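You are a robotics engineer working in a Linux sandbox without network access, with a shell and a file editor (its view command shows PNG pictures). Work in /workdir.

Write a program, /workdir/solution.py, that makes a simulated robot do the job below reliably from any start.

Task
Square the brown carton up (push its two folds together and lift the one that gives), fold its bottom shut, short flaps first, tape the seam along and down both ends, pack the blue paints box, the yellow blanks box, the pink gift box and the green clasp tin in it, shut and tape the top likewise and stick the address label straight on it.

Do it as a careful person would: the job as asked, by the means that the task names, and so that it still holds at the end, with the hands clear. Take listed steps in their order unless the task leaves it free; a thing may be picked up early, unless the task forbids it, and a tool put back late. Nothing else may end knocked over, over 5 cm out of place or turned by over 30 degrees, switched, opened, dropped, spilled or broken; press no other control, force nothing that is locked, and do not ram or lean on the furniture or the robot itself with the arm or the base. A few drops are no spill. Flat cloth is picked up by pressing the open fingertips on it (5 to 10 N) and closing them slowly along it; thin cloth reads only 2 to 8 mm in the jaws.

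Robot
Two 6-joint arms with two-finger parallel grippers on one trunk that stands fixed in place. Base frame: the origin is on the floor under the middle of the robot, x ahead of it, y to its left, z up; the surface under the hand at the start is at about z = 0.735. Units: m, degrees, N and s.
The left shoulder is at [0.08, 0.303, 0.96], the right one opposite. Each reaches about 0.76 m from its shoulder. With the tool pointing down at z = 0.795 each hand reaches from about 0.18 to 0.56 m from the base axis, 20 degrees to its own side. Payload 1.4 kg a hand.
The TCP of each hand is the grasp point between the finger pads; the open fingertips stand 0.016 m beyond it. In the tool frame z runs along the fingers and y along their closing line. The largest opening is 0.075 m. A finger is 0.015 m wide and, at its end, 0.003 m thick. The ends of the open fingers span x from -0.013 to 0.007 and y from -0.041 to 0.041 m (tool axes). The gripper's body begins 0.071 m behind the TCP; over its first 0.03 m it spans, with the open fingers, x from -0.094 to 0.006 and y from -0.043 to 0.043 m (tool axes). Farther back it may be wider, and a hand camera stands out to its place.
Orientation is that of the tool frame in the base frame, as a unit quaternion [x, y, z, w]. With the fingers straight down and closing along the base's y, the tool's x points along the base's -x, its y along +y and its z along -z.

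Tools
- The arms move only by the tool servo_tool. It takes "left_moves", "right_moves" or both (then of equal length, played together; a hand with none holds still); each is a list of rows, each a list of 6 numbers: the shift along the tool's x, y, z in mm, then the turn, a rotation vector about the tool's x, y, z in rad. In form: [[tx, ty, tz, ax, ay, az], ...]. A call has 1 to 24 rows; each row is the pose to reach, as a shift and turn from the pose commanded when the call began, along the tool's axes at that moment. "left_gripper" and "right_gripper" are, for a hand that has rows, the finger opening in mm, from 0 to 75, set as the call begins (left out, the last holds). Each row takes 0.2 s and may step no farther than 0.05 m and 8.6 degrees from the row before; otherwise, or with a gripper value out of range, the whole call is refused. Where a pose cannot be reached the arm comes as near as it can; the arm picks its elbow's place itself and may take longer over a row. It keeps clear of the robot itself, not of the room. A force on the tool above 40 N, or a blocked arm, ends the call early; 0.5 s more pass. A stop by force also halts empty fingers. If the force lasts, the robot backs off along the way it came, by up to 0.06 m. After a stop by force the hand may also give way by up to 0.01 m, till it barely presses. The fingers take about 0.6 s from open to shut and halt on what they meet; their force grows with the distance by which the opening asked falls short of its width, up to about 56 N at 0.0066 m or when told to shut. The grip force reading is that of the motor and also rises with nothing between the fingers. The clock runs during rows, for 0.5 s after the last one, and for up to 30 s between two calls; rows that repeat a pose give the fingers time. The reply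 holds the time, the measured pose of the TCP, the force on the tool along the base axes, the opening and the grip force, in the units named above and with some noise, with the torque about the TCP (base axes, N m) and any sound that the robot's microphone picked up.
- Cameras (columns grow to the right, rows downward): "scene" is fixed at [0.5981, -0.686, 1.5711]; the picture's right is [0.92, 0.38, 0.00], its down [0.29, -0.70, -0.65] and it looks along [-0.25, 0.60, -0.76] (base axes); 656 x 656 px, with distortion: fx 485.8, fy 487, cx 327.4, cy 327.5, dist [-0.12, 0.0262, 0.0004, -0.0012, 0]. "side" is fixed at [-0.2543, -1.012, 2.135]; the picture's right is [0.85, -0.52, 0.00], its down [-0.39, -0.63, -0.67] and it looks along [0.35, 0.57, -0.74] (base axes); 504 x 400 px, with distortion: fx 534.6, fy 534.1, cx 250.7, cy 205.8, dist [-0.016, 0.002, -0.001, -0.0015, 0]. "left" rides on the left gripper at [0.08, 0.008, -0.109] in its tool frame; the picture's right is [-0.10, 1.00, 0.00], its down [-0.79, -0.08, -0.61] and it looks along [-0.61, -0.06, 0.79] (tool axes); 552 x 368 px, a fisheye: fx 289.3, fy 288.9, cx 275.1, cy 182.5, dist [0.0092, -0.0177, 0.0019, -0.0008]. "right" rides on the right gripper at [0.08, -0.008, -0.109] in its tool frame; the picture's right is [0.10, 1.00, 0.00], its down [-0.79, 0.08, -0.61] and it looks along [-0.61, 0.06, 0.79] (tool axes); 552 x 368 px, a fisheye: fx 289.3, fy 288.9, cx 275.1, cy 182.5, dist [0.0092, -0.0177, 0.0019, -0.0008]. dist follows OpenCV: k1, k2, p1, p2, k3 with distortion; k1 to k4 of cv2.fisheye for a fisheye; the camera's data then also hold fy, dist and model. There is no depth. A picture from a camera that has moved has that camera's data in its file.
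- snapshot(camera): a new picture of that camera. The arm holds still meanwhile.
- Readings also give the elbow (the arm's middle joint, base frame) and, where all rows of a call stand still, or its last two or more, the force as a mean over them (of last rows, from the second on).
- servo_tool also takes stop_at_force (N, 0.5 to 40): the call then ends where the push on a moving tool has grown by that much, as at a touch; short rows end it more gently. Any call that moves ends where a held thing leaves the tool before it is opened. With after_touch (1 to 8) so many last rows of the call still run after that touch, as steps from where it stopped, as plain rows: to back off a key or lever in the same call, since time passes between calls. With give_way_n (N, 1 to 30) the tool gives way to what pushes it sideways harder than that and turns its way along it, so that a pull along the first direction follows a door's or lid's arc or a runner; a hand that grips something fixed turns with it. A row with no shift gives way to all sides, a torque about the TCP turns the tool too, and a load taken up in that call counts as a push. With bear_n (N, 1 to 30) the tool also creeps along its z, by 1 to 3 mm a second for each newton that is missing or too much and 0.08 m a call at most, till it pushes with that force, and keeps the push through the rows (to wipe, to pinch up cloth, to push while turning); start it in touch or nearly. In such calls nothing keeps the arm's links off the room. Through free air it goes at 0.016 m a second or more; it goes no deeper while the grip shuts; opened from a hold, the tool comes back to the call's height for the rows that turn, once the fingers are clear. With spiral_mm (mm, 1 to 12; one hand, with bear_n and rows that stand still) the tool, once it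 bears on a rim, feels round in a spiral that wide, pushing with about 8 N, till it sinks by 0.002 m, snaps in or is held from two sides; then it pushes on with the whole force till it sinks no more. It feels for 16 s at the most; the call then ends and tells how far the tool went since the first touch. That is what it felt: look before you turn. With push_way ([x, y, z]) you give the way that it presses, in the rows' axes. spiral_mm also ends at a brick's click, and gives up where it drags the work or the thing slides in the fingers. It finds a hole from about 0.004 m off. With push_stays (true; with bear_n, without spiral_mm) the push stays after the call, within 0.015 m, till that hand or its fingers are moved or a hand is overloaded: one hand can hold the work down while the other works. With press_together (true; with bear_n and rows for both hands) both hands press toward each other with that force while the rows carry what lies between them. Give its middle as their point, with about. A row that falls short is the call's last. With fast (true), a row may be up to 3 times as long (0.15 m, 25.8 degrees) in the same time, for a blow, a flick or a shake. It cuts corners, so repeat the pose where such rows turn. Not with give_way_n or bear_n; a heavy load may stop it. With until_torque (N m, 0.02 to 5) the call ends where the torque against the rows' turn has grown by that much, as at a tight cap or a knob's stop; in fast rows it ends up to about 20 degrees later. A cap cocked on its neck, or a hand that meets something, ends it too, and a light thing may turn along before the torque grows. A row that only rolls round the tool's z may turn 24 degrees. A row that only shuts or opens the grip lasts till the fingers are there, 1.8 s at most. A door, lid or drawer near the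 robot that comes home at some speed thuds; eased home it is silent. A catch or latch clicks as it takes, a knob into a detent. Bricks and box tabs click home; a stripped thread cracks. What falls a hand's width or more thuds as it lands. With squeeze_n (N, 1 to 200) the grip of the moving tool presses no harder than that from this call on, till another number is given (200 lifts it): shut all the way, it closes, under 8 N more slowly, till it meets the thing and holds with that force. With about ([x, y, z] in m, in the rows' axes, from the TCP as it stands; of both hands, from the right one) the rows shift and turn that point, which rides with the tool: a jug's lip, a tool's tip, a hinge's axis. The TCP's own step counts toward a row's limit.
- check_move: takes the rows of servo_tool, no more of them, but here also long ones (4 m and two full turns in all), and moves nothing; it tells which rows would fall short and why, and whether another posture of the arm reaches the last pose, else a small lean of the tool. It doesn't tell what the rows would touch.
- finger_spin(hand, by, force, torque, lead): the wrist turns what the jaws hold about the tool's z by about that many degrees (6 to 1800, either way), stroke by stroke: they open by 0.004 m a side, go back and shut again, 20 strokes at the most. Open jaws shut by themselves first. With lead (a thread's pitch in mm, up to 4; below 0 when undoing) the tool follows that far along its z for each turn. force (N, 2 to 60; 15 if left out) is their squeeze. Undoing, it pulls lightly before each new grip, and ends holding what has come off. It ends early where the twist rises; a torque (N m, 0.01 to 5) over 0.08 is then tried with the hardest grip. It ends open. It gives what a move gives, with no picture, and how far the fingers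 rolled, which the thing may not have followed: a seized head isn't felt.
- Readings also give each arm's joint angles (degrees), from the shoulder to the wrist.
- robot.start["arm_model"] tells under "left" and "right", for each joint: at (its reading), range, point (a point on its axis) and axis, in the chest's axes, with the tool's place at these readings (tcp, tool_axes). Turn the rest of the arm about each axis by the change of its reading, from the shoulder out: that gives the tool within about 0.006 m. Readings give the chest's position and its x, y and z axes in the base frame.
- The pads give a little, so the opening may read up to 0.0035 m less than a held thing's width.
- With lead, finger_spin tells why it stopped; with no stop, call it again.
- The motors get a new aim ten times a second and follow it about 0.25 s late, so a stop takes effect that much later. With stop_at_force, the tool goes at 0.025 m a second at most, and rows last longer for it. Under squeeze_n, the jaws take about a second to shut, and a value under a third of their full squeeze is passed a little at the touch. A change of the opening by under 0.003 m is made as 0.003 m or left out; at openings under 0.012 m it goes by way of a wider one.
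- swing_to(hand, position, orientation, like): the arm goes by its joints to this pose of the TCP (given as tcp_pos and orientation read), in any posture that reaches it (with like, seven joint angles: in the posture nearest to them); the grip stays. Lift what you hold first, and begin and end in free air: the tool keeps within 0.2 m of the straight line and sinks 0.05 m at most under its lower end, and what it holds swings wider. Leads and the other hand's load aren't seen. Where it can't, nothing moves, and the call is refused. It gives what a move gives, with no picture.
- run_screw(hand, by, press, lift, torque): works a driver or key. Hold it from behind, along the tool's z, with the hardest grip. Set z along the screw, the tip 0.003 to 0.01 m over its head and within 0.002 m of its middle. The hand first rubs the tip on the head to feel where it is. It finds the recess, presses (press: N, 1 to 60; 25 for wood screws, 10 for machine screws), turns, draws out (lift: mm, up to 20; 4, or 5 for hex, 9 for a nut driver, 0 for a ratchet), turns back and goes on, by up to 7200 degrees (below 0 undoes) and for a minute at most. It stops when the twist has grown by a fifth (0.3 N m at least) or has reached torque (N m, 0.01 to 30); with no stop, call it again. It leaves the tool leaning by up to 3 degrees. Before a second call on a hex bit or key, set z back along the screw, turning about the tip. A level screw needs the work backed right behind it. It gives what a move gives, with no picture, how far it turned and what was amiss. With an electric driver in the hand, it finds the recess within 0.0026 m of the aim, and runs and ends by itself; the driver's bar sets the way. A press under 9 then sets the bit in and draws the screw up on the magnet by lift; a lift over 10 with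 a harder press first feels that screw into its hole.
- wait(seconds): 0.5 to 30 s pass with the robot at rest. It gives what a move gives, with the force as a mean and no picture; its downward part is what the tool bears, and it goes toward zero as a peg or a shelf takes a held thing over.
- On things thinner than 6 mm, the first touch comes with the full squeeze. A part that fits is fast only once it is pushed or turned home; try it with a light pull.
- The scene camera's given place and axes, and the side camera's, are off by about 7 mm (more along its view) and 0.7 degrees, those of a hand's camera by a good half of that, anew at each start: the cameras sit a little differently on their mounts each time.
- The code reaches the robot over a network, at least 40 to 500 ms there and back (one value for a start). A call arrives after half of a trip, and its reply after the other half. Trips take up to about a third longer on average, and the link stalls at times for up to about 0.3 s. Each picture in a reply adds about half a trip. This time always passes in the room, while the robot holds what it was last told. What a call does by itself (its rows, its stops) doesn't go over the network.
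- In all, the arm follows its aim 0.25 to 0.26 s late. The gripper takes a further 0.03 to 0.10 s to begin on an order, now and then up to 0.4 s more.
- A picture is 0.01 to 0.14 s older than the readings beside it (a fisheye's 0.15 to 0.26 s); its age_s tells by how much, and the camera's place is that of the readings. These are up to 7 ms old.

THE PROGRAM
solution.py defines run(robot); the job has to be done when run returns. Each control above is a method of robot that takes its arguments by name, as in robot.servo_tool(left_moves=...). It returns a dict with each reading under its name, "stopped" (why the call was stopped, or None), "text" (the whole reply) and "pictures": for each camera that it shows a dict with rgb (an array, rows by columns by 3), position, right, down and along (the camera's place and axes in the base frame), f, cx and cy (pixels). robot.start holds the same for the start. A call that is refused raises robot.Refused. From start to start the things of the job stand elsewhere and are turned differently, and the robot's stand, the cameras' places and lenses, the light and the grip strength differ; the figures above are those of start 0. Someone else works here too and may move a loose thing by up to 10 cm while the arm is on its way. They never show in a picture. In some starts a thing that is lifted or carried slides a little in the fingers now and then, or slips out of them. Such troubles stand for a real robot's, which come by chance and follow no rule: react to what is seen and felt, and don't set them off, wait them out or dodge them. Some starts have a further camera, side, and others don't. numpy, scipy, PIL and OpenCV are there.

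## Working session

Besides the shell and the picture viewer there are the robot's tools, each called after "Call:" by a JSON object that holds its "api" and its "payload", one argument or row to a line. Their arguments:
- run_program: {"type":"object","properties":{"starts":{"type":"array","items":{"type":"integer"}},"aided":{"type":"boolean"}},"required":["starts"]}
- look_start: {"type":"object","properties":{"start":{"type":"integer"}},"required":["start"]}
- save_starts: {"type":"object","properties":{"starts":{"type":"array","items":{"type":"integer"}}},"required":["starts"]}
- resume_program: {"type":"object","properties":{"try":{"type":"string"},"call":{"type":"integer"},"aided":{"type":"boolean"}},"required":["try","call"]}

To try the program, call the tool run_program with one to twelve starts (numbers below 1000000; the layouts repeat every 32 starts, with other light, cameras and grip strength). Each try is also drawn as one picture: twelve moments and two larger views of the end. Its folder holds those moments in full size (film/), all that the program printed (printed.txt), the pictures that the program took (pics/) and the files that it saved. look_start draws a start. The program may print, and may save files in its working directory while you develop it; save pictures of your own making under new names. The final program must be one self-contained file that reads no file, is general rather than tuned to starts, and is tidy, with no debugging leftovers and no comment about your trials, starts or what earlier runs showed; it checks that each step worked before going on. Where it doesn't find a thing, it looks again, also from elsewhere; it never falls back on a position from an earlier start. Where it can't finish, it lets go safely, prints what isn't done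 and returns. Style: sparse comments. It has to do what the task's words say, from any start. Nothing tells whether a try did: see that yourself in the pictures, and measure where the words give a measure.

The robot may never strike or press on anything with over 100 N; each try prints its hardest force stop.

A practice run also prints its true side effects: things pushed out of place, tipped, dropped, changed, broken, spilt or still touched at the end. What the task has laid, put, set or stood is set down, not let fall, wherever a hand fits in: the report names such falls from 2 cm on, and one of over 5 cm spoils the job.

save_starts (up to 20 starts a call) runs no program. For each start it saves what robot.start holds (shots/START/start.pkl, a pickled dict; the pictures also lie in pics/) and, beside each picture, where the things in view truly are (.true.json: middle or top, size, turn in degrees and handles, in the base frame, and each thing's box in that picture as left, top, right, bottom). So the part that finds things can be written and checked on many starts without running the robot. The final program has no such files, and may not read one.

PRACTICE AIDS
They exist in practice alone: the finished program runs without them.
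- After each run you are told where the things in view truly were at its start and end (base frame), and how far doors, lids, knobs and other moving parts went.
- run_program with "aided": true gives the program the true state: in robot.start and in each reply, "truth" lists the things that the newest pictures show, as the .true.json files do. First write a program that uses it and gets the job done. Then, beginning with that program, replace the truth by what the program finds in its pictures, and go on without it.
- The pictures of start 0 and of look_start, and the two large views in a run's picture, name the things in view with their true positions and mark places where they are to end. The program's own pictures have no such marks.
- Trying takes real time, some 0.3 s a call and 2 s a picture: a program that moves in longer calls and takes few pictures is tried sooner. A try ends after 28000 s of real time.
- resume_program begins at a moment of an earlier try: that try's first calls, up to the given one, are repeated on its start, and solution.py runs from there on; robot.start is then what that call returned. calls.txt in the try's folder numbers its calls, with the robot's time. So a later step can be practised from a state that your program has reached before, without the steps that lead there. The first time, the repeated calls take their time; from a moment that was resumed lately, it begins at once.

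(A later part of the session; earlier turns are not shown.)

```bash
cd /workdir; wc -l dev/*.py; cat dev/rig.py
```

```text
    28 dev/dbg.py
    85 dev/ex.py
   263 dev/eyes.py
   136 dev/geo.py
   169 dev/hands.py
    88 dev/harness.py
   188 dev/job.py
    50 dev/kin.py
    65 dev/plan.py
   377 dev/rig.py
    36 dev/rig0.py
   289 dev/seal.py
   228 dev/see.py
    70 dev/see0.py
   266 dev/setup.py
    79 dev/things.py
    46 dev/vt.py
   186 dev/work.py
  2649 total
from kin import *
import re
from scipy.spatial.distance import cdist

TABLE = 0.735
DRAG, DRAG_PER_LOAD = vec(0.4, 0.34, 0.05, 0.8, 0.85, 0.8), vec(0.05, 0.15, 0.22, 0.33, 0.4, 0.3)
SAG, SAG_PER_LOAD = vec(0, 0.06, 0.1, -0.06, 0.09, 0), vec(0, -0.03, -0.06, 0.05, -0.46, 0)
STIFF = np.radians(vec(80, 80, 80, 10, 10, 10))
MOST_GIVE = 0.092
ERROR_MEAN = np.r_[np.zeros(6), 0.25, 0.15, 0.1, 0.5, 0.5, 1.0, np.zeros(2), np.zeros(5), np.zeros(6)]
ERROR_SPREAD = np.r_[1.0, 1.5, 1.5, 3, 2, 4, 0.15, 0.12, 0.1, 0.35, 0.3, 0.6, 0.8, 0.5, 7, 6, 3, 0.5, 1.0, 4, 4, 4, 0.35, 0.35, 0.35]
MM_DEG = np.r_[[1e-3] * 3, [np.pi / 180] * 3]
FREE_LOW = np.maximum(LOW + 6, (-100, -50, 35, -90, -90, -120))
TIP, UP, NONE = vec(-0.003, 0, 0.016), vec(0, 0, 1), vec(0, 0, 0)


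def tip(p, R, point=TIP):
    """The tool pose that has this point of the hand at p."""
    return frame(vec(*p) - R @ vec(*point), R)


def up(T, height):
    return shifted(T, height * UP)


class Failure(Exception):
    pass


def hand_balls(width):
    """The hand as spheres (x, y, z, radius) in the tool frame."""
    balls = [(x, y * (width / 2 + 0.0015 + 0.0125 * t), 0.014 - 0.087 * t, 0.002 + 0.0125 * t)
             for t in (0, 0.15, 0.33, 0.55, 0.8) for y in (-1, 1)
             for x in np.linspace(0.005 - 0.012 * t, -0.011 - 0.068 * t, 2 + int(3 * t))]
    balls += [(x, y, -0.088, 0.019) for x in (-0.077, -0.044, -0.011) for y in (-0.033, 0, 0.033)]
    balls += [(-0.044, 0, z, 0.038) for z in (-0.13, -0.165, -0.2)]
    return np.array(balls + [(0.085, 0, -0.115, 0.022), (0.045, 0, -0.125, 0.015), (0.015, 0, -0.13, 0.015)])


def placed(T, balls):
    return np.c_[at(T, balls[:, :3]), balls[:, 3]]


def arm_gap(a, b):
    """The gap between two arms' spheres, less what the robot keeps free by itself."""
    return (cdist(a[:, :3], b[:, :3]) - a[:, 3:] - b[:, 3]).min() - 0.02


def box_gaps(points, frames, halves):
    d = np.abs((points - frames[:, None, :3, 3]) @ frames[:, :3, :3]) - halves[:, None]
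    return (np.linalg.norm(np.maximum(d, 0), axis=2) + np.minimum(d.max(2), 0)).min(0)


def stacked(boxes):
    return [np.array(part) for part in zip(*boxes)]


def clearance(boxes, balls):
    return (box_gaps(balls[:, :3], *stacked(boxes)) - balls[:, 3]).min()


def filling(boxes):
    """Spheres that fill these boxes."""
    balls = []
    for T, half in boxes:
        r = np.clip(min(half), 0.016, 0.03)
        spans = [np.linspace(-h, h, 1 + int(np.ceil(h / 0.8 / r))) for h in np.maximum(np.subtract(half, 0.75 * r), 0)]
        points = at(T, np.stack(np.meshgrid(*spans), -1).reshape(-1, 3))
        balls.append(np.c_[points, np.full(len(points), r)])
    return np.vstack(balls)


class Space(dict):
    """What the arms keep clear of: for each name, boxes as (frame, half sizes)."""

    def boxes(self, without=()):
        trunk = [(frame((0, 0, 0.75)), (0.12, 0.42, 0.21)), (frame((0, 0, 1.2)), (0.05, 0.06, 0.4))]
        return trunk + [box for name, group in self.items() if name not in without for box in group]

    def ruler(self, without=(), table=TABLE):
        frames, halves = stacked(self.boxes(without))
        return lambda balls: (np.minimum(box_gaps(balls[:, :3], frames, halves), balls[:, 2] - table) - balls[:, 3]).min()


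class Arm:
    """An arm's commanded pose and a model of where its hand truly is.

    error holds joint offsets, backlash, wrist droop, the base's misplacement and the camera's.
    """

    held, hold, weight, heavy, cargo, astray = None, None, 0.0, NONE, np.zeros((0, 4)), False

    def __init__(self, name, side, reading):
        self.name, self.side = name, side
        self.error = ERROR_MEAN.copy()
        self.contact = TIP
        self.note(reading)
        self.rebase()

    def rebase(self):
        self.way, self.push, self.astray = np.zeros(6), NONE, False
        self.sent, self.aim = self.read, self.link(self.motor, self.way)

    def note(self, r):
        self.read = frame(r[self.name + '_tcp_pos'], Rot.from_quat(r[self.name + '_orientation']).as_matrix())
        self.motor = joints_of(self.side, r[self.name + '_joint angles'])
        self.width = r[self.name + '_grip_width']
        self.force = vec(*r[self.name + '_ft_force'])  #dbg

    def droop(self, q, e):
        _, P, A = forward(self.side, q)
        heavy = at(forward(self.side, q)[0], (-0.044, 0, -0.11))
        load = np.cross(heavy - P[3:5], (0, 0, -1))
        return np.r_[0, 0, 0, e[12:14] * np.tanh((load * A[3:5]).sum(1) / 0.02), 0]

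    def stand(self, e):
        B = frame((0.06, 0.3 * self.side, 0.96))
        return B @ twist(np.r_[e[14:19], 0] * MM_DEG) @ inv(B)

    def link(self, motor, way, e=None):
        e = self.error if e is None else e
        return motor + e[:6] - e[6:12] * way + self.droop(motor, e)

    def hand(self, motor, way, e=None):
        e = self.error if e is None else e
        return self.stand(e) @ forward(self.side, self.link(motor, way, e))[0]

    @property
    def pose(self):
        return self.hand(self.motor, self.way)

    @property
    def goal(self):
        return self.stand(self.error) @ forward(self.side, self.aim)[0]

    @property
    def touch(self):
        return at(self.pose, self.contact)

    @property
    def lag(self):
        return self.touch - at(self.goal, self.contact)

    def angles(self, T):
        return inverse(self.side, inv(self.stand(self.error)) @ T)[0]

    def room(self, T):
        q, room = inverse(self.side, inv(self.stand(self.error)) @ T)
        q = q - self.error[:6]
        return min(room + 3, (q - LOW).min() - 1.5, (HIGH - q).min() - 1.5, inverse(self.side, forward(self.side, q)[0])[1] + 3)

    def within(self, T, margin=3):
        """The pose, leaned about the fingertips as little as it takes to be in reach."""
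        end = at(T, TIP)
        across = rz(heading(end - (0.06, 0.3 * self.side, 0))) @ vec(0, -1, 0)
        for lean in [0] + [k * s for k in range(3, 64, 3) for s in (1, -1)]:
            S = tip(end, turn(across, lean) @ T[:3, :3])
            if self.room(S) >= margin:
                return S
        return T

    def shape(self, width=None):
        """A function that gives the arm from its elbow on, with what it carries, as spheres for given link angles."""
        hand, stand = np.vstack([hand_balls(self.width if width is None else width), self.cargo]), self.stand(self.error)
        share = np.linspace(0, 1, 6)[:, None]

        def balls(q):
            T, P, _ = forward(self.side, q)
            bend = P[2] - 0.06 * (rz(q[0]) @ ry(q[1] + q[2]))[:, 0]
            links = np.vstack([P[2], bend + (P[3] - bend) * share, (P[3] + P[4]) / 2])
            return placed(stand, np.vstack([placed(T, hand), np.c_[links, np.full(8, 0.036)]]))
        return balls

    def balls(self, T=None, width=None):
        return self.shape(width)(self.aim if T is None else self.angles(T))

    def lever(self, q, point=None):
        return jacobian(self.side, q, at(forward(self.side, q)[0], self.contact if point is None else point))[:3]

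    def burden(self, q):
        """By how many degrees friction holds each joint back, and by how many its load does."""
        T, P, A = forward(self.side, q)
        middles = [(P[1] + P[2]) / 2, (P[2] + P[3]) / 2, (P[3] + P[4]) / 2, at(T, (-0.044, 0, -0.1))]
        own = sum(np.cross(p - P, (0, 0, -w)) * (np.arange(6) <= last)[:, None]
                  for p, w, last in zip(middles, (12.8, 9.8, 3.9, 7.8), (1, 2, 3, 5)))
        own = (own * A).sum(1)
        carried = -self.lever(q, self.heavy)[2] * self.weight
        total = own + carried - self.push @ self.lever(q)
        return DRAG + DRAG_PER_LOAD * np.abs(total), SAG + SAG_PER_LOAD * own - carried / STIFF

    @property
    def pressing(self):
        """The force that the hand puts on what it touches, reckoned from how far the joints are held back."""
        drag, sag = self.burden(self.motor)
        torque = (inverse(self.side, self.sent)[0] - self.motor - sag - drag * self.way) * STIFF
        weight = 1 / (drag * STIFF + 0.15)
        return np.linalg.lstsq(self.lever(self.motor).T * weight[:, None], torque * weight, rcond=None)[0]

    def order(self, q, push=None, extra=0):
        """The pose to command so that the links come to q against friction and backlash, and push with that force."""
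        self.push = self.push if push is None else push
        self.way = np.clip(self.way + (q - self.aim) / 0.25, -1, 1)
        self.aim = q
        e = self.error
        drag, sag = self.burden(q)
        motor = q - e[:6] - self.droop(q - e[:6], e) + (e[6:12] + drag) * self.way + sag + extra
        give = self.lever(q).T @ self.push / STIFF
        motor += give * min(1, MOST_GIVE / (np.linalg.norm(self.lever(q, NONE) @ np.radians(give)) + 1e-9))
        return forward(self.side, np.clip(motor, LOW - 1, HIGH + 1))[0]


def strides(knots, pace, n=None):
    """Joint angles at even steps along these knots, with a rest at each so that no corner is cut."""
    lengths = np.array([np.max(np.abs(b - a) / vec(0.7, 0.7, 0.8, 1, 1, 1.1)) for a, b in zip(knots, knots[1:])]) + 1e-6
    counts = np.ceil(lengths / pace).astype(int)
    while counts.sum() + len(counts) - 1 < (n or 0):
        counts[np.argmax(lengths / counts)] += 1
    return [a + (b - a) * k / m for a, b, m in zip(knots, knots[1:], counts) for k in range(m + 1)][1:]


class Rig:
    def __init__(self, robot):
        self.robot, self.space, self.heard = robot, Space(), ''
        self.L, self.R = Arm('left', 1, robot.start), Arm('right', -1, robot.start)
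        self.arms = (self.L, self.R)

    def call(self, name, **args):
        r = getattr(self.robot, name)(**args)
        if 'left_tcp_pos' in r:
            for arm in self.arms:
                arm.note(r)
        return r

    def other(self, arm):
        return self.R if arm is self.L else self.L

    def send(self, orders, jaws=None, patience=4, **options):
        """Play commanded poses, given for each arm in lists of equal length; jaws gives openings."""
        rows = {arm: [arm.sent] for arm in orders}
        for poses in zip(*orders.values()):
            ends = [(rows[arm][-1], T) for arm, T in zip(orders, poses)]
            n = 1 + int(max(np.max(np.divide(apart(*pair), (0.047, 8.2))) for pair in ends))
            for arm, pair in zip(orders, ends):
                rows[arm] += [blend(*pair, (k + 1) / n) for k in range(n)]
        total = len(rows[arm]) - 1
        done = int(np.ceil(total / np.ceil(total / 24)))
        args = {arm.name + '_gripper': min(75.0, 1000.0 * width) for arm, width in (jaws or {}).items() if arm in rows}
        for arm in rows:
            steps = inv(arm.sent) @ np.array(rows[arm][1:done + 1])
            args[arm.name + '_moves'] = np.c_[steps[:, :3, 3] * 1000, rotvec(steps[:, :3, :3])].tolist()
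        r = self.call('servo_tool', **args, **options)
        self.heard += ' '.join(re.findall('heard: (.*)', r['text']))
        if r['stopped']:
            for arm in self.arms:
                arm.rebase()
            raise Failure(r['stopped'].split(';')[0].split(': ')[-1])
        short = re.search(r'(\w+) hand out of reach\D*(\d+).*?short by ([\d.]+) m and ([\d.]+) deg', r['text'])
        done, miss = (int(short[2]), vec(short[3], short[4])) if short else (done, 0)
        for arm, (*_, before, last) in ((arm, rows[arm][:done + 1]) for arm in rows):
            arm.sent = last
            if short and short[1] == arm.name:
                arm.sent, arm.astray = blend(last, before, min(1, np.mean(miss / np.add(apart(last, before), 1e-6)))), True
        if np.any(miss > vec(0.03, 15)) or not patience:
            for arm in rows:
                arm.aim = arm.link(arm.motor, arm.way)
            raise Failure(f'the {short[1]} arm is in the way of the robot')
        if done < total:
            self.send({arm: rows[arm][done + 1:] for arm in rows}, patience=patience - bool(short), **options)

    def move(self, paths, step=0.03, swing=6.0, push=None, rows=1, **options):
        """Take the hands through true poses along straight lines, in step with each other."""
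        paths = {arm: np.reshape(path, (-1, 4, 4)) for arm, path in paths.items()}
        dense = {arm: [arm.goal] for arm in paths}
        for i in range(max(map(len, paths.values()))):
            ends = {arm: (dense[arm][-1], path[min(i, len(path) - 1)]) for arm, path in paths.items()}
            n = max(rows, 1 + int(max(np.max(np.divide(apart(*ends[arm]), (step, swing))) for arm in paths) - 1e-6))
            for arm in paths:
                dense[arm] += [blend(*ends[arm], (k + 1) / n) for k in range(n)]
        for arm in paths:
            if min(arm.room(T) for T in dense[arm][1:]) < min(-2.5, arm.room(dense[arm][0]) - 0.5):
                raise Failure(f'the {arm.name} hand cannot reach there')
        orders = {}
        for arm in paths:
            forces = np.linspace(arm.push, (push or {}).get(arm, arm.push), len(dense[arm]))
            orders[arm] = [arm.order(arm.angles(T), F) for T, F in zip(dense[arm][1:], forces[1:])]
        self.send(orders, **options)

    def route(self, arm, end, balls, other):
        """Link angles from where the arm is to end that keep clear of things and of the other arm's spheres."""
        ruler, chance = self.space.ruler(), np.random.default_rng(0)
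        ends = [balls(arm.aim), balls(end)]
        gaps = [min(ruler(b), arm_gap(b, other)) for b in ends]

        def clear(q):
            b = balls(q)
            away = [np.linalg.norm(b[0, :3] - e[0, :3]) for e in ends]
            need = min(0.028, *(g + 0.15 * d - 0.002 for g, d in zip(gaps, away)))
            return ruler(b) > need and arm_gap(b, other) > need

        def free(a, b):
            return clear(b) and all(map(clear, chance.permutation(strides([a, b], 2.5))))

        def nearest(tree, q):
            return min(tree, key=lambda branch: np.abs(branch[-1] - q).sum())

        trees, knots = ([[arm.aim]], [[end]]), [arm.aim, end] if free(arm.aim, end) else None
        for k in range(2500):
            if knots:
                break
            spread = min(15 + k / 10, 45) * vec(0.7, 0.8, 1, 1, 0.8, 0.8)
            q = arm.aim + (end - arm.aim) * chance.uniform(-0.1, 1.1) + spread * (chance.normal(size=6) - (0, 0.6, 0.4, 0, 0, 0))
            q = np.clip(q, FREE_LOW, HIGH - 6)
            branch = nearest(trees[k % 2], q)
            q = branch[-1] + (q - branch[-1]) * min(1, chance.uniform(5, 30) / np.abs(q - branch[-1]).max())
            if free(branch[-1], q):
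                trees[k % 2].append(branch + [q])
                across = nearest(trees[1 - k % 2], q)
                if free(q, across[-1]):
                    knots = (branch + [q] + across[::-1])[::1 - 2 * (k % 2)]
        for _ in range(40 if knots and len(knots) > 2 else 0):
            i, j = np.sort(chance.choice(len(knots) - 1, 2, replace=False))
            a, b = (knots[n] + (knots[n + 1] - knots[n]) * np.clip(chance.uniform(-0.5, 1.5), 0, 1) for n in (i, j))
            if free(a, b):
                knots = knots[:i + 1] + [a, b] + knots[j + 1:]
                knots = [q for q, last in zip(knots, [None] + knots) if last is None or np.abs(q - last).max() > 1e-6]
            if len(knots) == 2:
                break
        return knots

    def travel(self, goals, jaws=None, pace=7.0):
        """Take the hands to true poses by their joints, round what is in the way."""
        for arm in goals:
            arm.push = NONE
            if arm.astray:
                self.call('swing_to', hand=arm.name, position=arm.sent[:3, 3].tolist(),
                          orientation=Rot.from_matrix(arm.sent[:3, :3]).as_quat().tolist())
                arm.astray = False
        ends = {arm: arm.angles(goals[arm]) if arm in goals else arm.aim for arm in self.arms}
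        shapes = {arm: arm.shape(max(arm.width, (jaws or {}).get(arm, 0))) for arm in self.arms}
        if min(arm.room(T) for arm, T in goals.items()) < -2.5:
            raise Failure('a place is out of reach')
        for first, second in sorted((self.arms, self.arms[::-1]), key=lambda pair: -arm_gap(shapes[pair[0]](ends[pair[0]]), pair[1].balls())):
            knots = {arm: self.route(arm, ends[arm], shapes[arm], shapes[other](q))
                     for arm, other, q in ((first, second, second.aim), (second, first, ends[first])) if arm in goals}
            if all(knots.values()):
                break
        else:
            raise Failure('there is no free way for the hands')
        n = max(len(strides(k, pace)) for k in knots.values())
        ways = {arm: strides(k, pace, n) for arm, k in knots.items()}
        if len(ways) == 1 or all(arm_gap(*map(lambda arm, q: shapes[arm](q), ways, qs)) > 0.028 for qs in zip(*ways.values())):
            self.send({arm: [arm.order(q) for q in way] for arm, way in ways.items()}, jaws)
        else:
            for arm, k in knots.items():
                self.send({arm: [arm.order(q) for q in strides(k, pace)]}, jaws)

    def settle(self, *arms, tolerance=0.003):
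        """Let free hands come to rest, and nudge them once if they stand off their goals."""
        self.send({arm: [arm.sent] for arm in arms})
        orders = {}
        for arm in arms:
            if apart(arm.pose, arm.goal)[0] > tolerance:
                miss = np.clip(arm.aim - arm.link(arm.motor, arm.way), -1.5, 1.5)
                miss *= np.abs(miss) > vec(0.2, 0.2, 0.25, 0.4, 0.5, 1)
                extra = np.where(miss * arm.way > 0, miss, 0)
                arm.way = np.where(miss == 0, arm.way, np.sign(miss))
                orders[arm] = [arm.order(arm.aim, extra=extra)] * 2
        if orders:
            self.send(orders)

    def grip(self, arm, width, squeeze=200, rows=2):
        self.send({arm: [arm.sent] * rows}, {arm: width}, squeeze_n=squeeze)
        return arm.width

    def bear(self, push, rows=2):
        """Change the forces with which the hands push where they are."""
        self.move({arm: arm.goal for arm in push}, push=push, rows=rows)
```

```bash
cd /workdir; cat dev/hands.py
```

```text
from eyes import *

GRIP_WIDTH = {'gun': 0.022, **{tint: size[1] for tint, size in GOODS.items()}}
BY_HANDLE = [tip((-0.114, -0.0274, 0.007 + lean / 9000), down(0, lean)) for lean in (0, 15, 28)]
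FOR_TAPING = frame((-0.089, -0.0274, 0.023), down(180))
ROLLER = vec(0.105, -0.0594, 0.029)
PACKING_LEANS, ANY_LEANS = {'blue': 30, 'yellow': 30, 'pink': 30, 'green': 10}, (10, 0, 20, 30, -12, 38, -25)


def holds(name, leans):
    """Tool poses in the frame of one of the goods."""
    turns = range(0, 360, 20 if name == 'green' else 180)
    return [tip((0, 0, 0.009 + abs(lean) / 7000), down(yaw, lean)) for lean in leans for yaw in turns]


class Hands(Eyes):
    """Picking things up and putting them down."""

    def attempt(self, step, *args, tries=3, arms=None):
        for left in reversed(range(tries)):
            try:
                return step(*args)
            except (Failure, self.robot.Refused) as trouble:
                say('!!', step.__name__, args[:1], trouble); say(traceback.format_exc()[-500:])  #dbg
                self.withdraw(arms or self.arms)
                if not left:
                    raise Failure(str(trouble))

    def withdraw(self, arms):
        """Stop pushing, let go of what is only pinched and draw the hands back a little."""
        for arm in arms:
            if arm.held and arm.width < GRIP_WIDTH.get(arm.held, 0) - 0.012:
                self.unload(arm)
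            arm.contact = arm.contact if arm.held else TIP
            try:
                self.move({arm: arm.goal}, push={arm: NONE}, rows=3, jaws=None if arm.held else {arm: max(arm.width + 0.012, 0.03)})
                if self.space.ruler()(arm.balls()) < 0.03:
                    self.move({arm: arm.within(up(arm.goal if arm.held else arm.goal @ frame((0, 0, -0.04)), 0.03))}, step=0.015)
            except Failure:
                pass

    def load(self, arm, name, hold):
        arm.held, arm.hold = name, hold
        arm.cargo = placed(inv(hold), filling([(frame(middle), half) for middle, half in BULK[name]]))
        arm.weight, heavy, contact = (4.6, (-0.017, -0.014, 0.029), ROLLER) if name == 'gun' else (0.8, (0, 0, 0.017), NONE)
        arm.heavy, arm.contact = at(inv(hold), heavy), at(inv(hold), contact)

    def unload(self, arm):
        arm.held, arm.weight, arm.cargo, arm.contact = None, 0.0, Arm.cargo, TIP

    def graspable(self, arm, name):
        """A test of whether the hand can come down to a tool pose on this thing."""
        roomy = self.roomy(arm, GRIP_WIDTH[name] + 0.022, (name, 'flat'))
        return lambda T: roomy(T, 3, 0.004) and roomy(arm.within(up(T, 0.08)), 1, 0.015) and arm.room(up(T, 0.035)) > -1

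    def take(self, arm, name, hold):
        x, width = self.seen[name], GRIP_WIDTH[name]
        self.travel({arm: arm.within(up(planar(x) @ hold, 0.08))}, {arm: width + 0.024})
        self.settle(arm)
        found = self.note_down(name, self.refit(name, [self.look(arm.name)], x, 0.025), 0.5, 0.3)
        if not found:
            self.stand_aside(vec(*x[:2], TABLE)[None], [arm])
            self.search(name)
        T = planar(self.seen[name]) @ hold
        if not found or not self.roomy(arm, width + 0.02, (name, 'flat'))(T, -1, -0.004):
            raise Failure(f'the {WORDS[name]} is not where it was')
        self.move({arm: arm.within(up(T, 0.04), 0)})
        self.settle(arm)
        self.move({arm: T}, step=0.015)
        self.grip(arm, 0, 200 if name == 'gun' else 30, rows=4)
        say(self.robot.n, 'took', name, arm.width, arm.lag)  #dbg
        if not -0.009 < arm.width - width < 0.003:
            raise Failure(f'the {WORDS[name]} is not held well')
        self.load(arm, name, inv(planar(self.seen[name])) @ arm.pose)
        self.move({arm: [up(T, 0.02), arm.within(up(T, 0.075))]}, step=0.02)
        del self.space[name]

    def put(self, arm, x):
        name, T = arm.held, planar(x) @ arm.hold
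        self.travel({arm: arm.within(up(T, 0.07))})
        self.move({arm: up(T, 0.02)}, step=0.02)
        self.settle(arm)
        for height in (0.008, 0.002, -0.004, -0.009, -0.014):
            self.move({arm: up(T, height)})
            if arm.pose[2, 3] - arm.goal[2, 3] > 0.004:
                break
        self.unload(arm)
        self.move({arm: up(arm.goal, arm.pose[2, 3] - arm.goal[2, 3])})
        self.grip(arm, GRIP_WIDTH[name] + 0.024, rows=3)
        self.seen[name], self.space[name] = vec(*x), bulk_of(name, x)
        self.move({arm: [arm.within(up(T, 0.035), 0), arm.within(up(T, 0.08))]})
        self.note_down(name, self.refit(name, [self.look(arm.name)], x, 0.025), 0.5, 0.3)

    def on_table(self, name, x):
        """Whether all of a thing would be on the table there."""
        P = filling(bulk_of(name, x))
        return P[:, 0].min() > self.near + 0.03 and P[:, 1].min() > self.right + 0.03

    def packer(self, name):
        return self.R if name == 'green' else self.L

    def packing_hold(self, name, x, test=None):
        arm = self.packer(name)
        test = test or self.graspable(arm, name)
        for off in (0, -5, 5):
            usable = [hold for hold in holds(name, [PACKING_LEANS[name] + off]) if test(planar(x) @ hold)]
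            if usable:
                return max(usable, key=lambda hold: arm.room(planar(x) @ hold))
        return None

    def staging(self, name, reserved):
        """A hold and a place to which one of the goods can be moved so that it is out of the way and easy to pack."""
        arm, x, others = self.packer(name), self.seen[name], self.space.boxes((name,))
        test = self.graspable(arm, name)
        usable = [hold for hold in holds(name, ANY_LEANS) if test(planar(x) @ hold)]
        spots = []
        for p in grid(np.arange(self.near + 0.05, 0.66, 0.03), arm.side * np.arange(0.1, 0.66, 0.03)).reshape(-1, 3) if usable else ():
            facing = heading(p - (0.06, 0.3 * arm.side, 0))
            for yaw in x[2] + wrap(facing + vec(0, 30, -30, 60, -60) - x[2], 180) if name != 'green' else x[2:]:
                spot = vec(p[0], p[1], yaw)
                gap = min(clearance(others, filling(bulk_of(name, spot))), clearance(bulk_of(name, spot), reserved) + 0.015)
                if gap > 0.022 and self.on_table(name, spot):
                    spots.append((np.hypot(*(spot - x)[:2]) + abs(wrap(yaw - facing, 180)) / 600 - 4 * min(gap, 0.05), spot))
        best = None, None
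        for _, spot in sorted(spots, key=lambda s: s[0])[:60]:
            hold = next((hold for hold in usable if test(planar(spot) @ hold)), None)
            if hold is not None and self.packing_hold(name, spot, test) is not None:
                return hold, spot
            if hold is not None and best[0] is None:
                best = hold, spot
        return best

    def slide(self, name, reserved):
        """Slide one of the goods that cannot be grasped where it stands under a fingertip to where it can."""
        arm, x = self.packer(name), self.seen[name]
        roomy, test, others = self.roomy(arm, 0, (name,)), self.graspable(arm, name), self.space.boxes((name,))
        inward, options = unit(vec(0.06 - x[0], 0.3 * arm.side - x[1], 0)), []
        for aside, far in itertools.product((0, 25, -25, 55, -55, 90, -90), (0.05, 0.09)):
            shift = rz(aside) @ inward * far
            gap = min(clearance(others, filling(bulk_of(name, x + s * shift))) for s in (0.5, 1))
            gain = min(gap, 0.015) * 3000 + 30 * any(test(planar(x + shift) @ hold) for hold in holds(name, ANY_LEANS))
            for lean, roll, inset in itertools.product((20, 35, 50, 65, 75), (0, 90, -90), (0, 0.012)):
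                T = tip(vec(x[0], x[1], TABLE + GOODS[name][2]) + inset * inward, down(heading(-inward), lean, roll))
                if self.on_table(name, x + shift) and all(roomy(shifted(T, d), 0, 0.004) for d in (NONE, shift)):
                    options.append((gain + min(arm.room(T), 6) * 5 - lean / 4 + 100 * shift @ inward - 500 * inset, T, shift))
        if not options:
            raise Failure(f'the {WORDS[name]} is out of reach')
        _, T, shift = max(options, key=lambda option: option[0])
        say('slide', name, shift, arm.angles(T))  #dbg
        self.travel({arm: arm.within(shifted(T, 0.03 * inward + 0.05 * UP), 1)}, {arm: 0})
        self.move({arm: [arm.within(up(T, 0.02), -1), T]}, step=0.012)
        self.bear({arm: -3.5 * UP})
        self.move({arm: shifted(T, shift)}, step=0.012, push={arm: unit(shift) - 3.5 * UP})
        self.bear({arm: NONE})
        self.move({arm: arm.within(up(arm.goal, 0.05))})
        self.seen[name], self.space[name] = x + shift, bulk_of(name, x + shift)
        self.stand_aside(vec(*x[:2], TABLE)[None], [arm])
        self.search(name)

    def restage(self, name, reserved):
        arm = self.packer(name)
        hold, spot = (arm.hold, self.spot) if arm.held else self.staging(name, reserved)
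        if hold is None:
            return False
        self.spot = spot
        if not arm.held:
            self.take(arm, name, hold)
        self.put(arm, spot)
        return True
```

```bash
cd /workdir; cat dev/setup.py
```

```text
from hands import *

SEAM = 112
UPPER_TIP = vec(-0.003, 0.007, 0.016)


def at_fold(C, gap=0.0):
    """The left hand at the fold of the flat carton that stays."""
    return C @ tip((0, 0.185 + gap, 0.004), rx(-38) @ down(), (-0.003, -0.003, 0.016))


def fold_point(angle):
    return vec(0, -0.035, CARD) + rx(-angle) @ vec(0, -2 * HALF_SHORT, 0)


def under_fold(C, angle, gap=0.0):
    """The right hand at the fold that gives, when that has been raised by an angle."""
    R = rx(np.interp(angle, (60, 140), (38, 15))) @ down(0, np.interp(angle, (20, 90), (0, 15)))
    return C @ tip(fold_point(angle) - (0, gap, 0), R, UPPER_TIP)


def pinch(pitch, aside=15):
    return ry(pitch) @ rz(aside) @ down(0, 90, -90)


def on_top_flap(x):
    """The poses from before to round the uppermost bottom flap of the lying carton."""
    middle = tube(x) @ vec(0, 0, 0, 1) * 2 - planar(x) @ vec(0, HALF_SHORT, CARD / 2, 1)
    top = frame(middle[:3], rz(x[2]))
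    return [top @ frame((-0.142, 0, 0.022), pinch(42)), top @ frame((-0.095, 0, 0.002), pinch(25))]


class Setup(Hands):
    """Making room, and raising the flat carton to an open one that stands bottom up."""

    shear = 8

    def squaring_room(self, x):
        """The spheres that carton and hands take while it is dragged to x and squared there."""
        C, flat = planar(x), self.seen['flat']
        sweep = [box for s in (0.25, 0.5, 0.75, 1) for box in bulk_of('flat', flat + s * np.r_[x[:2] - flat[:2], wrap(x[2] - flat[2])])]
        lean = [(C @ frame((0, 0.195, 0), rx(-45)) @ frame((0, 0, 0.075)), (0.13, 0.02, 0.075))]
        hands = [self.L.balls(at_fold(C, 0.015), 0), self.R.balls(under_fold(C, 2, 0.015), 0.008)]
        return np.vstack([filling(sweep + lean), *hands])

    def parking(self, reserved):
        """A place where the tape gun can be changed from the hold by which it is fetched to that for taping, with the former."""
        R, boxes, options = self.R, self.space.boxes(('flat', 'gun', *GOODS)), []
        goods, test = [self.space[name] for name in GOODS if name in self.space], self.graspable(R, 'gun')
        hold = next((hold for hold in BY_HANDLE if test(planar(self.seen['gun']) @ hold)), BY_HANDLE[-1])
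        for x in itertools.product(np.arange(0.28, 0.66, 0.03), np.arange(-0.62, -0.2, 0.03), (-110, -95, -80, -65, 65, 80, 95, 110)):
            room = min(R.room(up(planar(x) @ T, high)) for T in (hold, FOR_TAPING) for high in (0, 0.05))
            if room > 3 and x[0] > self.near + 0.06 and x[1] > self.right + 0.07:
                gun = filling(bulk_of('gun', x))
                hand = np.vstack([R.balls(planar(x) @ T, 0.045) for T in (hold, FOR_TAPING)])
                gap = min(clearance(bulk_of('gun', x), reserved), clearance(boxes, np.vstack([gun, hand])) - 0.01)
                crowd = sum(clearance(thing, np.vstack([gun, hand])) < 0.015 for thing in goods)
                options.append((min(gap, 0.03) * 600 + min(room, 12) - 6 * crowd + 20 * min(x[1] - self.right, 0.14), gap, vec(*x)))
        return max(options, key=lambda option: option[0], default=(0, -1, None))[1:] + (hold,)

    def plan_table(self):
        """Choose where the carton is squared and worked on, and where the tape gun waits."""
        self.bench = frame((max(0.43, self.near + 0.09), 0, TABLE), rz(SEAM))
        boxes, spots, least = self.space.boxes(('flat', 'gun', *GOODS)), [], max(0.39, self.near + 0.06)
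        self.turning = np.array([(*at(self.bench, p), 0.05) for p in grid(*[np.linspace(-0.12, 0.12, 7)] * 2, 0.03).reshape(-1, 3)
                                 if np.hypot(*p[:2]) < 0.13])
        for x in itertools.product(least + vec(0, 0.025, 0.05), np.arange(-0.14, 0.1, 0.03), (-10, 0, 10, 20, 30)):
            x = vec(*x)
            poses = on_top_flap(np.r_[x, 0]) + [under_fold(planar(x), a) for a in (2, 90, 140)]
            if min(self.L.room(at_fold(planar(x))), *map(self.R.room, poses)) > 3:
                gap = min(clearance(boxes, self.squaring_room(x)), *(clearance(boxes, self.R.balls(T)) + 0.02 for T in poses[:2]))
                spots.append((np.abs((x - (0.42, -0.02, 3)) / (0.05, 0.06, 20)).sum() - 300 * min(gap, 0.025), x))
        plans = []
        for cost, x in sorted(spots, key=lambda spot: spot[0])[:8]:
            room = np.vstack([self.squaring_room(x), self.turning])
            gap, park, hold = self.parking(room)
            plans.append((cost - 200 * min(gap, 0.02), x, park, hold, room))
            if gap > 0.02:
                break
        _, self.squaring, self.park, self.by_handle, room = min(plans, key=lambda plan: plan[0])
        hands = [self.R.balls(planar(self.park) @ T, 0.045) for T in (self.by_handle, FOR_TAPING)]
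        self.reserved = np.vstack([room, filling(bulk_of('gun', self.park)), *hands])

    def relay_gun(self, x, hold):
        if not self.R.held:
            self.take(self.R, 'gun', hold)
        self.put(self.R, x)

    def clear_table(self):
        """Move the goods out of the way of the work, and the tape gun to where it waits."""
        for name in GOODS:
            self.check_on(name)
        self.plan_table()
        say('plan', self.squaring, self.park)  #dbg
        for turn_no in range(4):
            in_the_way = [name for name in GOODS if clearance(self.space[name], self.reserved) < 0.01]
            moved = [self.attempt(self.restage, name, self.reserved) for name in in_the_way]
            if in_the_way and not any(moved):
                self.attempt(self.slide, in_the_way[turn_no % len(in_the_way)], self.reserved)
        self.attempt(self.take, self.R, 'gun', self.by_handle)
        self.gun_home = self.seen['gun']
        self.attempt(self.relay_gun, self.park, self.by_handle)

    def check_on(self, name):
        """Look for a thing anew if the scene camera shows that it is no longer where it was."""
        pic = self.look('scene')
        fit = self.refit(name, [pic], self.seen[name], 0.015)
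        if fit.shown > 0.6 and fit.support < 0.45:
            self.search(name, pic)

    def see_flat(self):
        self.stand_aside(filling(self.space['flat'])[:, :3], self.arms)
        pic = self.look('scene')
        if not self.note_down('flat', self.refit('flat', [pic], self.seen['flat'], 0.04), 0.7):
            self.search('flat', pic)
        return self.seen['flat']

    def drag_flat(self):
        """Slide the flat carton under two fingertips to where it is squared."""
        for _ in range(5):
            x = self.see_flat()
            by = np.r_[self.squaring[:2] - x[:2], wrap(self.squaring[2] - x[2])]
            if np.abs(by / (0.012, 0.018, 6)).max() < 1:
                return
            by /= np.ceil(abs(by[2]) / 50 + 1e-6)
            line = rz(-x[2] - by[2] / 2)[:, 1]
            line *= min(0.13, 0.095 / (abs(line[0]) + 1e-6))

            def tips(s, high=0.0):
                return {arm: arm.within(tip(at(planar(x + s * by), arm.side * line + (0.011 + high) * UP),
                                            rx(-15 * arm.side) @ down(0, 10))) for arm in self.arms}

            self.travel(tips(0, 0.05), {self.L: 0, self.R: 0})
            self.move(tips(0), step=0.015)
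            self.bear({arm: -4 * UP for arm in self.arms})
            way = [tips(s) for s in np.linspace(0.2, 1, 5)]
            pull = {arm: 1.5 * units((way[-1][arm] - way[-2][arm])[:3, 3]) - 4 * UP for arm in self.arms}
            self.move({arm: [poses[arm] for poses in way] for arm in self.arms}, step=0.015, push=pull)
            self.bear({arm: NONE for arm in self.arms})
            self.move(tips(1, 0.04), step=0.02)
            self.seen['flat'], self.space['flat'] = x + by, bulk_of('flat', x + by)
        raise Failure('the carton does not slide')

    def push_folds(self, C):
        """Push the two folds of the flat carton together until the one that gives rises."""
        L, R = self.arms
        Y = C[:3, 1]
        self.bear({L: -2 * UP, R: -2 * UP})
        self.move({L: at_fold(C), R: under_fold(C, 2)}, rows=10, push={L: -5 * Y - 2 * UP, R: 5 * Y - 2 * UP})
        start = {arm: arm.touch for arm in self.arms}
        self.tell('touch', L, R)  #dbg
        for force, lift in ((14, 0), (18, 0.012), (22, 0.02), (26, 0.026), (28, 0.035)):
            self.move({L: at_fold(C), R: up(under_fold(C, 2), lift)}, rows=3, push={L: -force * Y - 2 * UP, R: force * Y + 0.5 * UP})
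            closed, risen = (R.touch - start[R] - L.touch + start[L]) @ Y, (R.touch - start[R])[2]
            self.tell((force, round(closed, 3), round(risen, 3)), L, R)  #dbg
            if closed > 0.035:
                raise Failure('a fingertip slipped over the fold')
            if risen > 0.022:
                return
        raise Failure('the fold does not rise')

    def raise_fold(self, start):
        """Carry the fold that gives up and over, so far beyond square that it springs back to square."""
        L, R = self.arms
        C = planar(self.seen['flat'])
        Y = C[:3, 1]
        L.contact, R.contact = vec(-0.003, -0.003, 0.016), UPPER_TIP
        self.travel({L: up(at_fold(C, 0.015), 0.035), R: up(under_fold(C, start, 0.015), 0.035)}, {L: 0, R: 0.008})
        self.move({L: at_fold(C, 0.015), R: under_fold(C, start, 0.015)}, step=0.01)
        if start < 10:
            self.push_folds(C)
        else:
            self.move({L: at_fold(C), R: under_fold(C, start)}, rows=6, push={L: -2 * Y - 2 * UP, R: Y})
        for angle, aim, share in ((25, 0.185, 1), (45, 0.185, 1), (65, 0.185, 1), (85, 0.185, 1), (100, 0.185, 1), (110, 0.12, 1),
                                  (112, 0.09, 1), (125, 0.11, 1), (136, 0.11, 1), (120, 0.1, 0.4), (95, 0.03, 0)):
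            if angle < start:
                continue
            bracing = L.push.any() and angle < 112
            way, arc = unit(vec(0, aim, 0) - fold_point(angle)), rx(-angle)[:, 2]
            force = C[:3, :3] @ way * min(14, share * min(0.1 + 0.016 * angle, 0.9) / 0.15 / max(way @ arc, 0.05))
            self.move({L: at_fold(C) if bracing else L.within(shifted(at_fold(C), 0.1 * Y + 0.13 * UP)), R: under_fold(C, angle)},
                      step=0.015, push={R: force, L: bracing * (-(force @ Y) * Y - 2 * UP)})
            if angle > 130:
                self.call('wait', seconds=4)
            self.tell(angle, L, R)  #dbg
        self.move({R: shifted(R.goal, 0.03 * UP - 0.04 * Y)})
        L.contact = R.contact = TIP

    def watch(self, shape, x, spread, shift=0.03, turns=(-10, -5, 0, 5, 10), least=0.6):
        """The carton's shape as the scene camera sees it, if need be with the free hands drawn aside."""
        for again in (False, True):
            if again:
                self.stand_aside(shape.corners(x).reshape(-1, 3), [arm for arm in self.arms if not arm.push.any() and not arm.held])
            pic = self.look('scene')
            fit = Fit([pic], shape, seek([pic], shape, x, shift, turns), spread, (9, 6, 4, 3, 2.5))
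            self.robot.judge_carton(pic, shape, fit)  #dbg
            if fit.support > least and fit.shown > (0.3 if again else 0.55):
                return fit.x
        raise Failure('the carton is not as it should be')

    def see_tube(self):
        """Where the lying carton is and how far it has been raised."""
        self.space['flat'] = [(planar(self.seen['flat']) @ frame((0, 0.07, 0.077)), (0.13, 0.17, 0.08))]
        self.stand_aside(filling(self.space['flat'])[:, :3], self.arms)
        pic, shape = self.look('scene'), carton_shape(tube, OPEN)
        starts = [seek([pic], shape, np.r_[self.seen['flat'], shear, OPEN], 0.05, (-10, 0, 10)) for shear in (10, -5, -20, -40, -60, -85)]
        fit = max((Fit([pic], shape, x, (0.03, 0.03, 10, 10, 0, 0, 0, 0), (9, 6, 4, 3, 2.5)) for x in starts), key=lambda f: f.count * f.support)
        self.robot.judge_carton(pic, shape, fit)  #dbg
        if fit.support < 0.6:
            raise Failure('the carton is not as it should be')
        self.seen['flat'], self.space['flat'] = fit.x[:3], carton_bulk(tube(fit.x), OPEN, OPEN)
        return fit.x

    def stand_up(self, x):
        """Pinch the lying carton by a bottom flap and stand it bottom up at the bench."""
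        R, (before, around) = self.R, on_top_flap(x)
        self.travel({R: up(before, 0.06)}, {R: 0.065})
        self.move({R: before}, step=0.015)
        self.move({R: around}, step=0.015)
        self.move({R: up(around, 0.02)}, rows=5, jaws={R: 0}, squeeze_n=200)
        self.tell('pinch', R)  #dbg
        if not 0.0012 < R.width < 0.006:
            self.move({R: [around, before, up(before, 0.06)]}, step=0.015, jaws={R: 0.065})
            raise Failure('the flap is not pinched')
        C, D = frame(around[:3, 3], rz(x[2])), self.bench @ frame((0, HALF_SHORT, 0), rz(90))
        way = [C @ frame((0.01, 0, 0.115), pinch(35)), frame((D[0, 3], -0.02, 1.03), rz(-25) @ pinch(65)),
               frame((D[0, 3], -0.07, 1.02), rz(-80) @ pinch(90)), D @ frame((0, 0, 0.26), pinch(100))]
        self.move({R: way}, step=0.025)
        self.move({R: D @ frame((0, 0, 0.222), pinch(95))}, step=0.01)
        self.grip(R, 0.04, rows=3)
        del self.space['flat']
        self.place_carton(up(self.bench, 0.127), OPEN, OPEN)
        self.move({R: R.within(D @ frame((0.003, 0, 0.28), pinch(105)), 0)})

    def square_up(self):
        """Raise the carton from wherever it has got to, until it stays square, and stand it up."""
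        for _ in range(4):
            if 'flat' not in self.space:
                return
            x = self.see_tube()
            if x[3] > -7:
                return self.stand_up(x)
            if x[3] < -80:
                self.drag_flat()
            self.raise_fold(2 if x[3] < -80 else 90 + x[3])
        raise Failure('the carton does not stay square')

    def place_carton(self, B, upper, lower):
        self.box, self.upper, self.lower = B, upper, lower
        self.space['carton'] = carton_bulk(B, upper, lower)

    def see_carton(self, upper=None, loose=0, **options):
        """The frame of the standing carton, given roughly how its upper flaps stand."""
        high, upper = self.box[2, 3], self.upper if upper is None else upper
        x = np.r_[self.box[:2, 3], heading(self.box[:3, 0]), self.shear, upper]
        x = self.watch(carton_shape(lambda x: planar(x, high), self.lower), x,
                       (0.03, 0.03, 10, 1.5 + abs(self.shear) / 2, *[loose] * 4), **options)
        self.shear = x[3]
        self.place_carton(planar(x, high), x[4:], self.lower)
        return self.box

    def checkpoint(self, tag):  #dbg
        type(self.robot).__name__ == 'Dry' or keep(self, tag)  #dbg

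    def tell(self, what, *arms):  #dbg
        say(self.robot.n, what, *['%s lag %s P %s' % (a.name[0], (a.lag * 1000).round(0), a.pressing.round(0)) for a in arms], self.robot.peek())  #dbg
```

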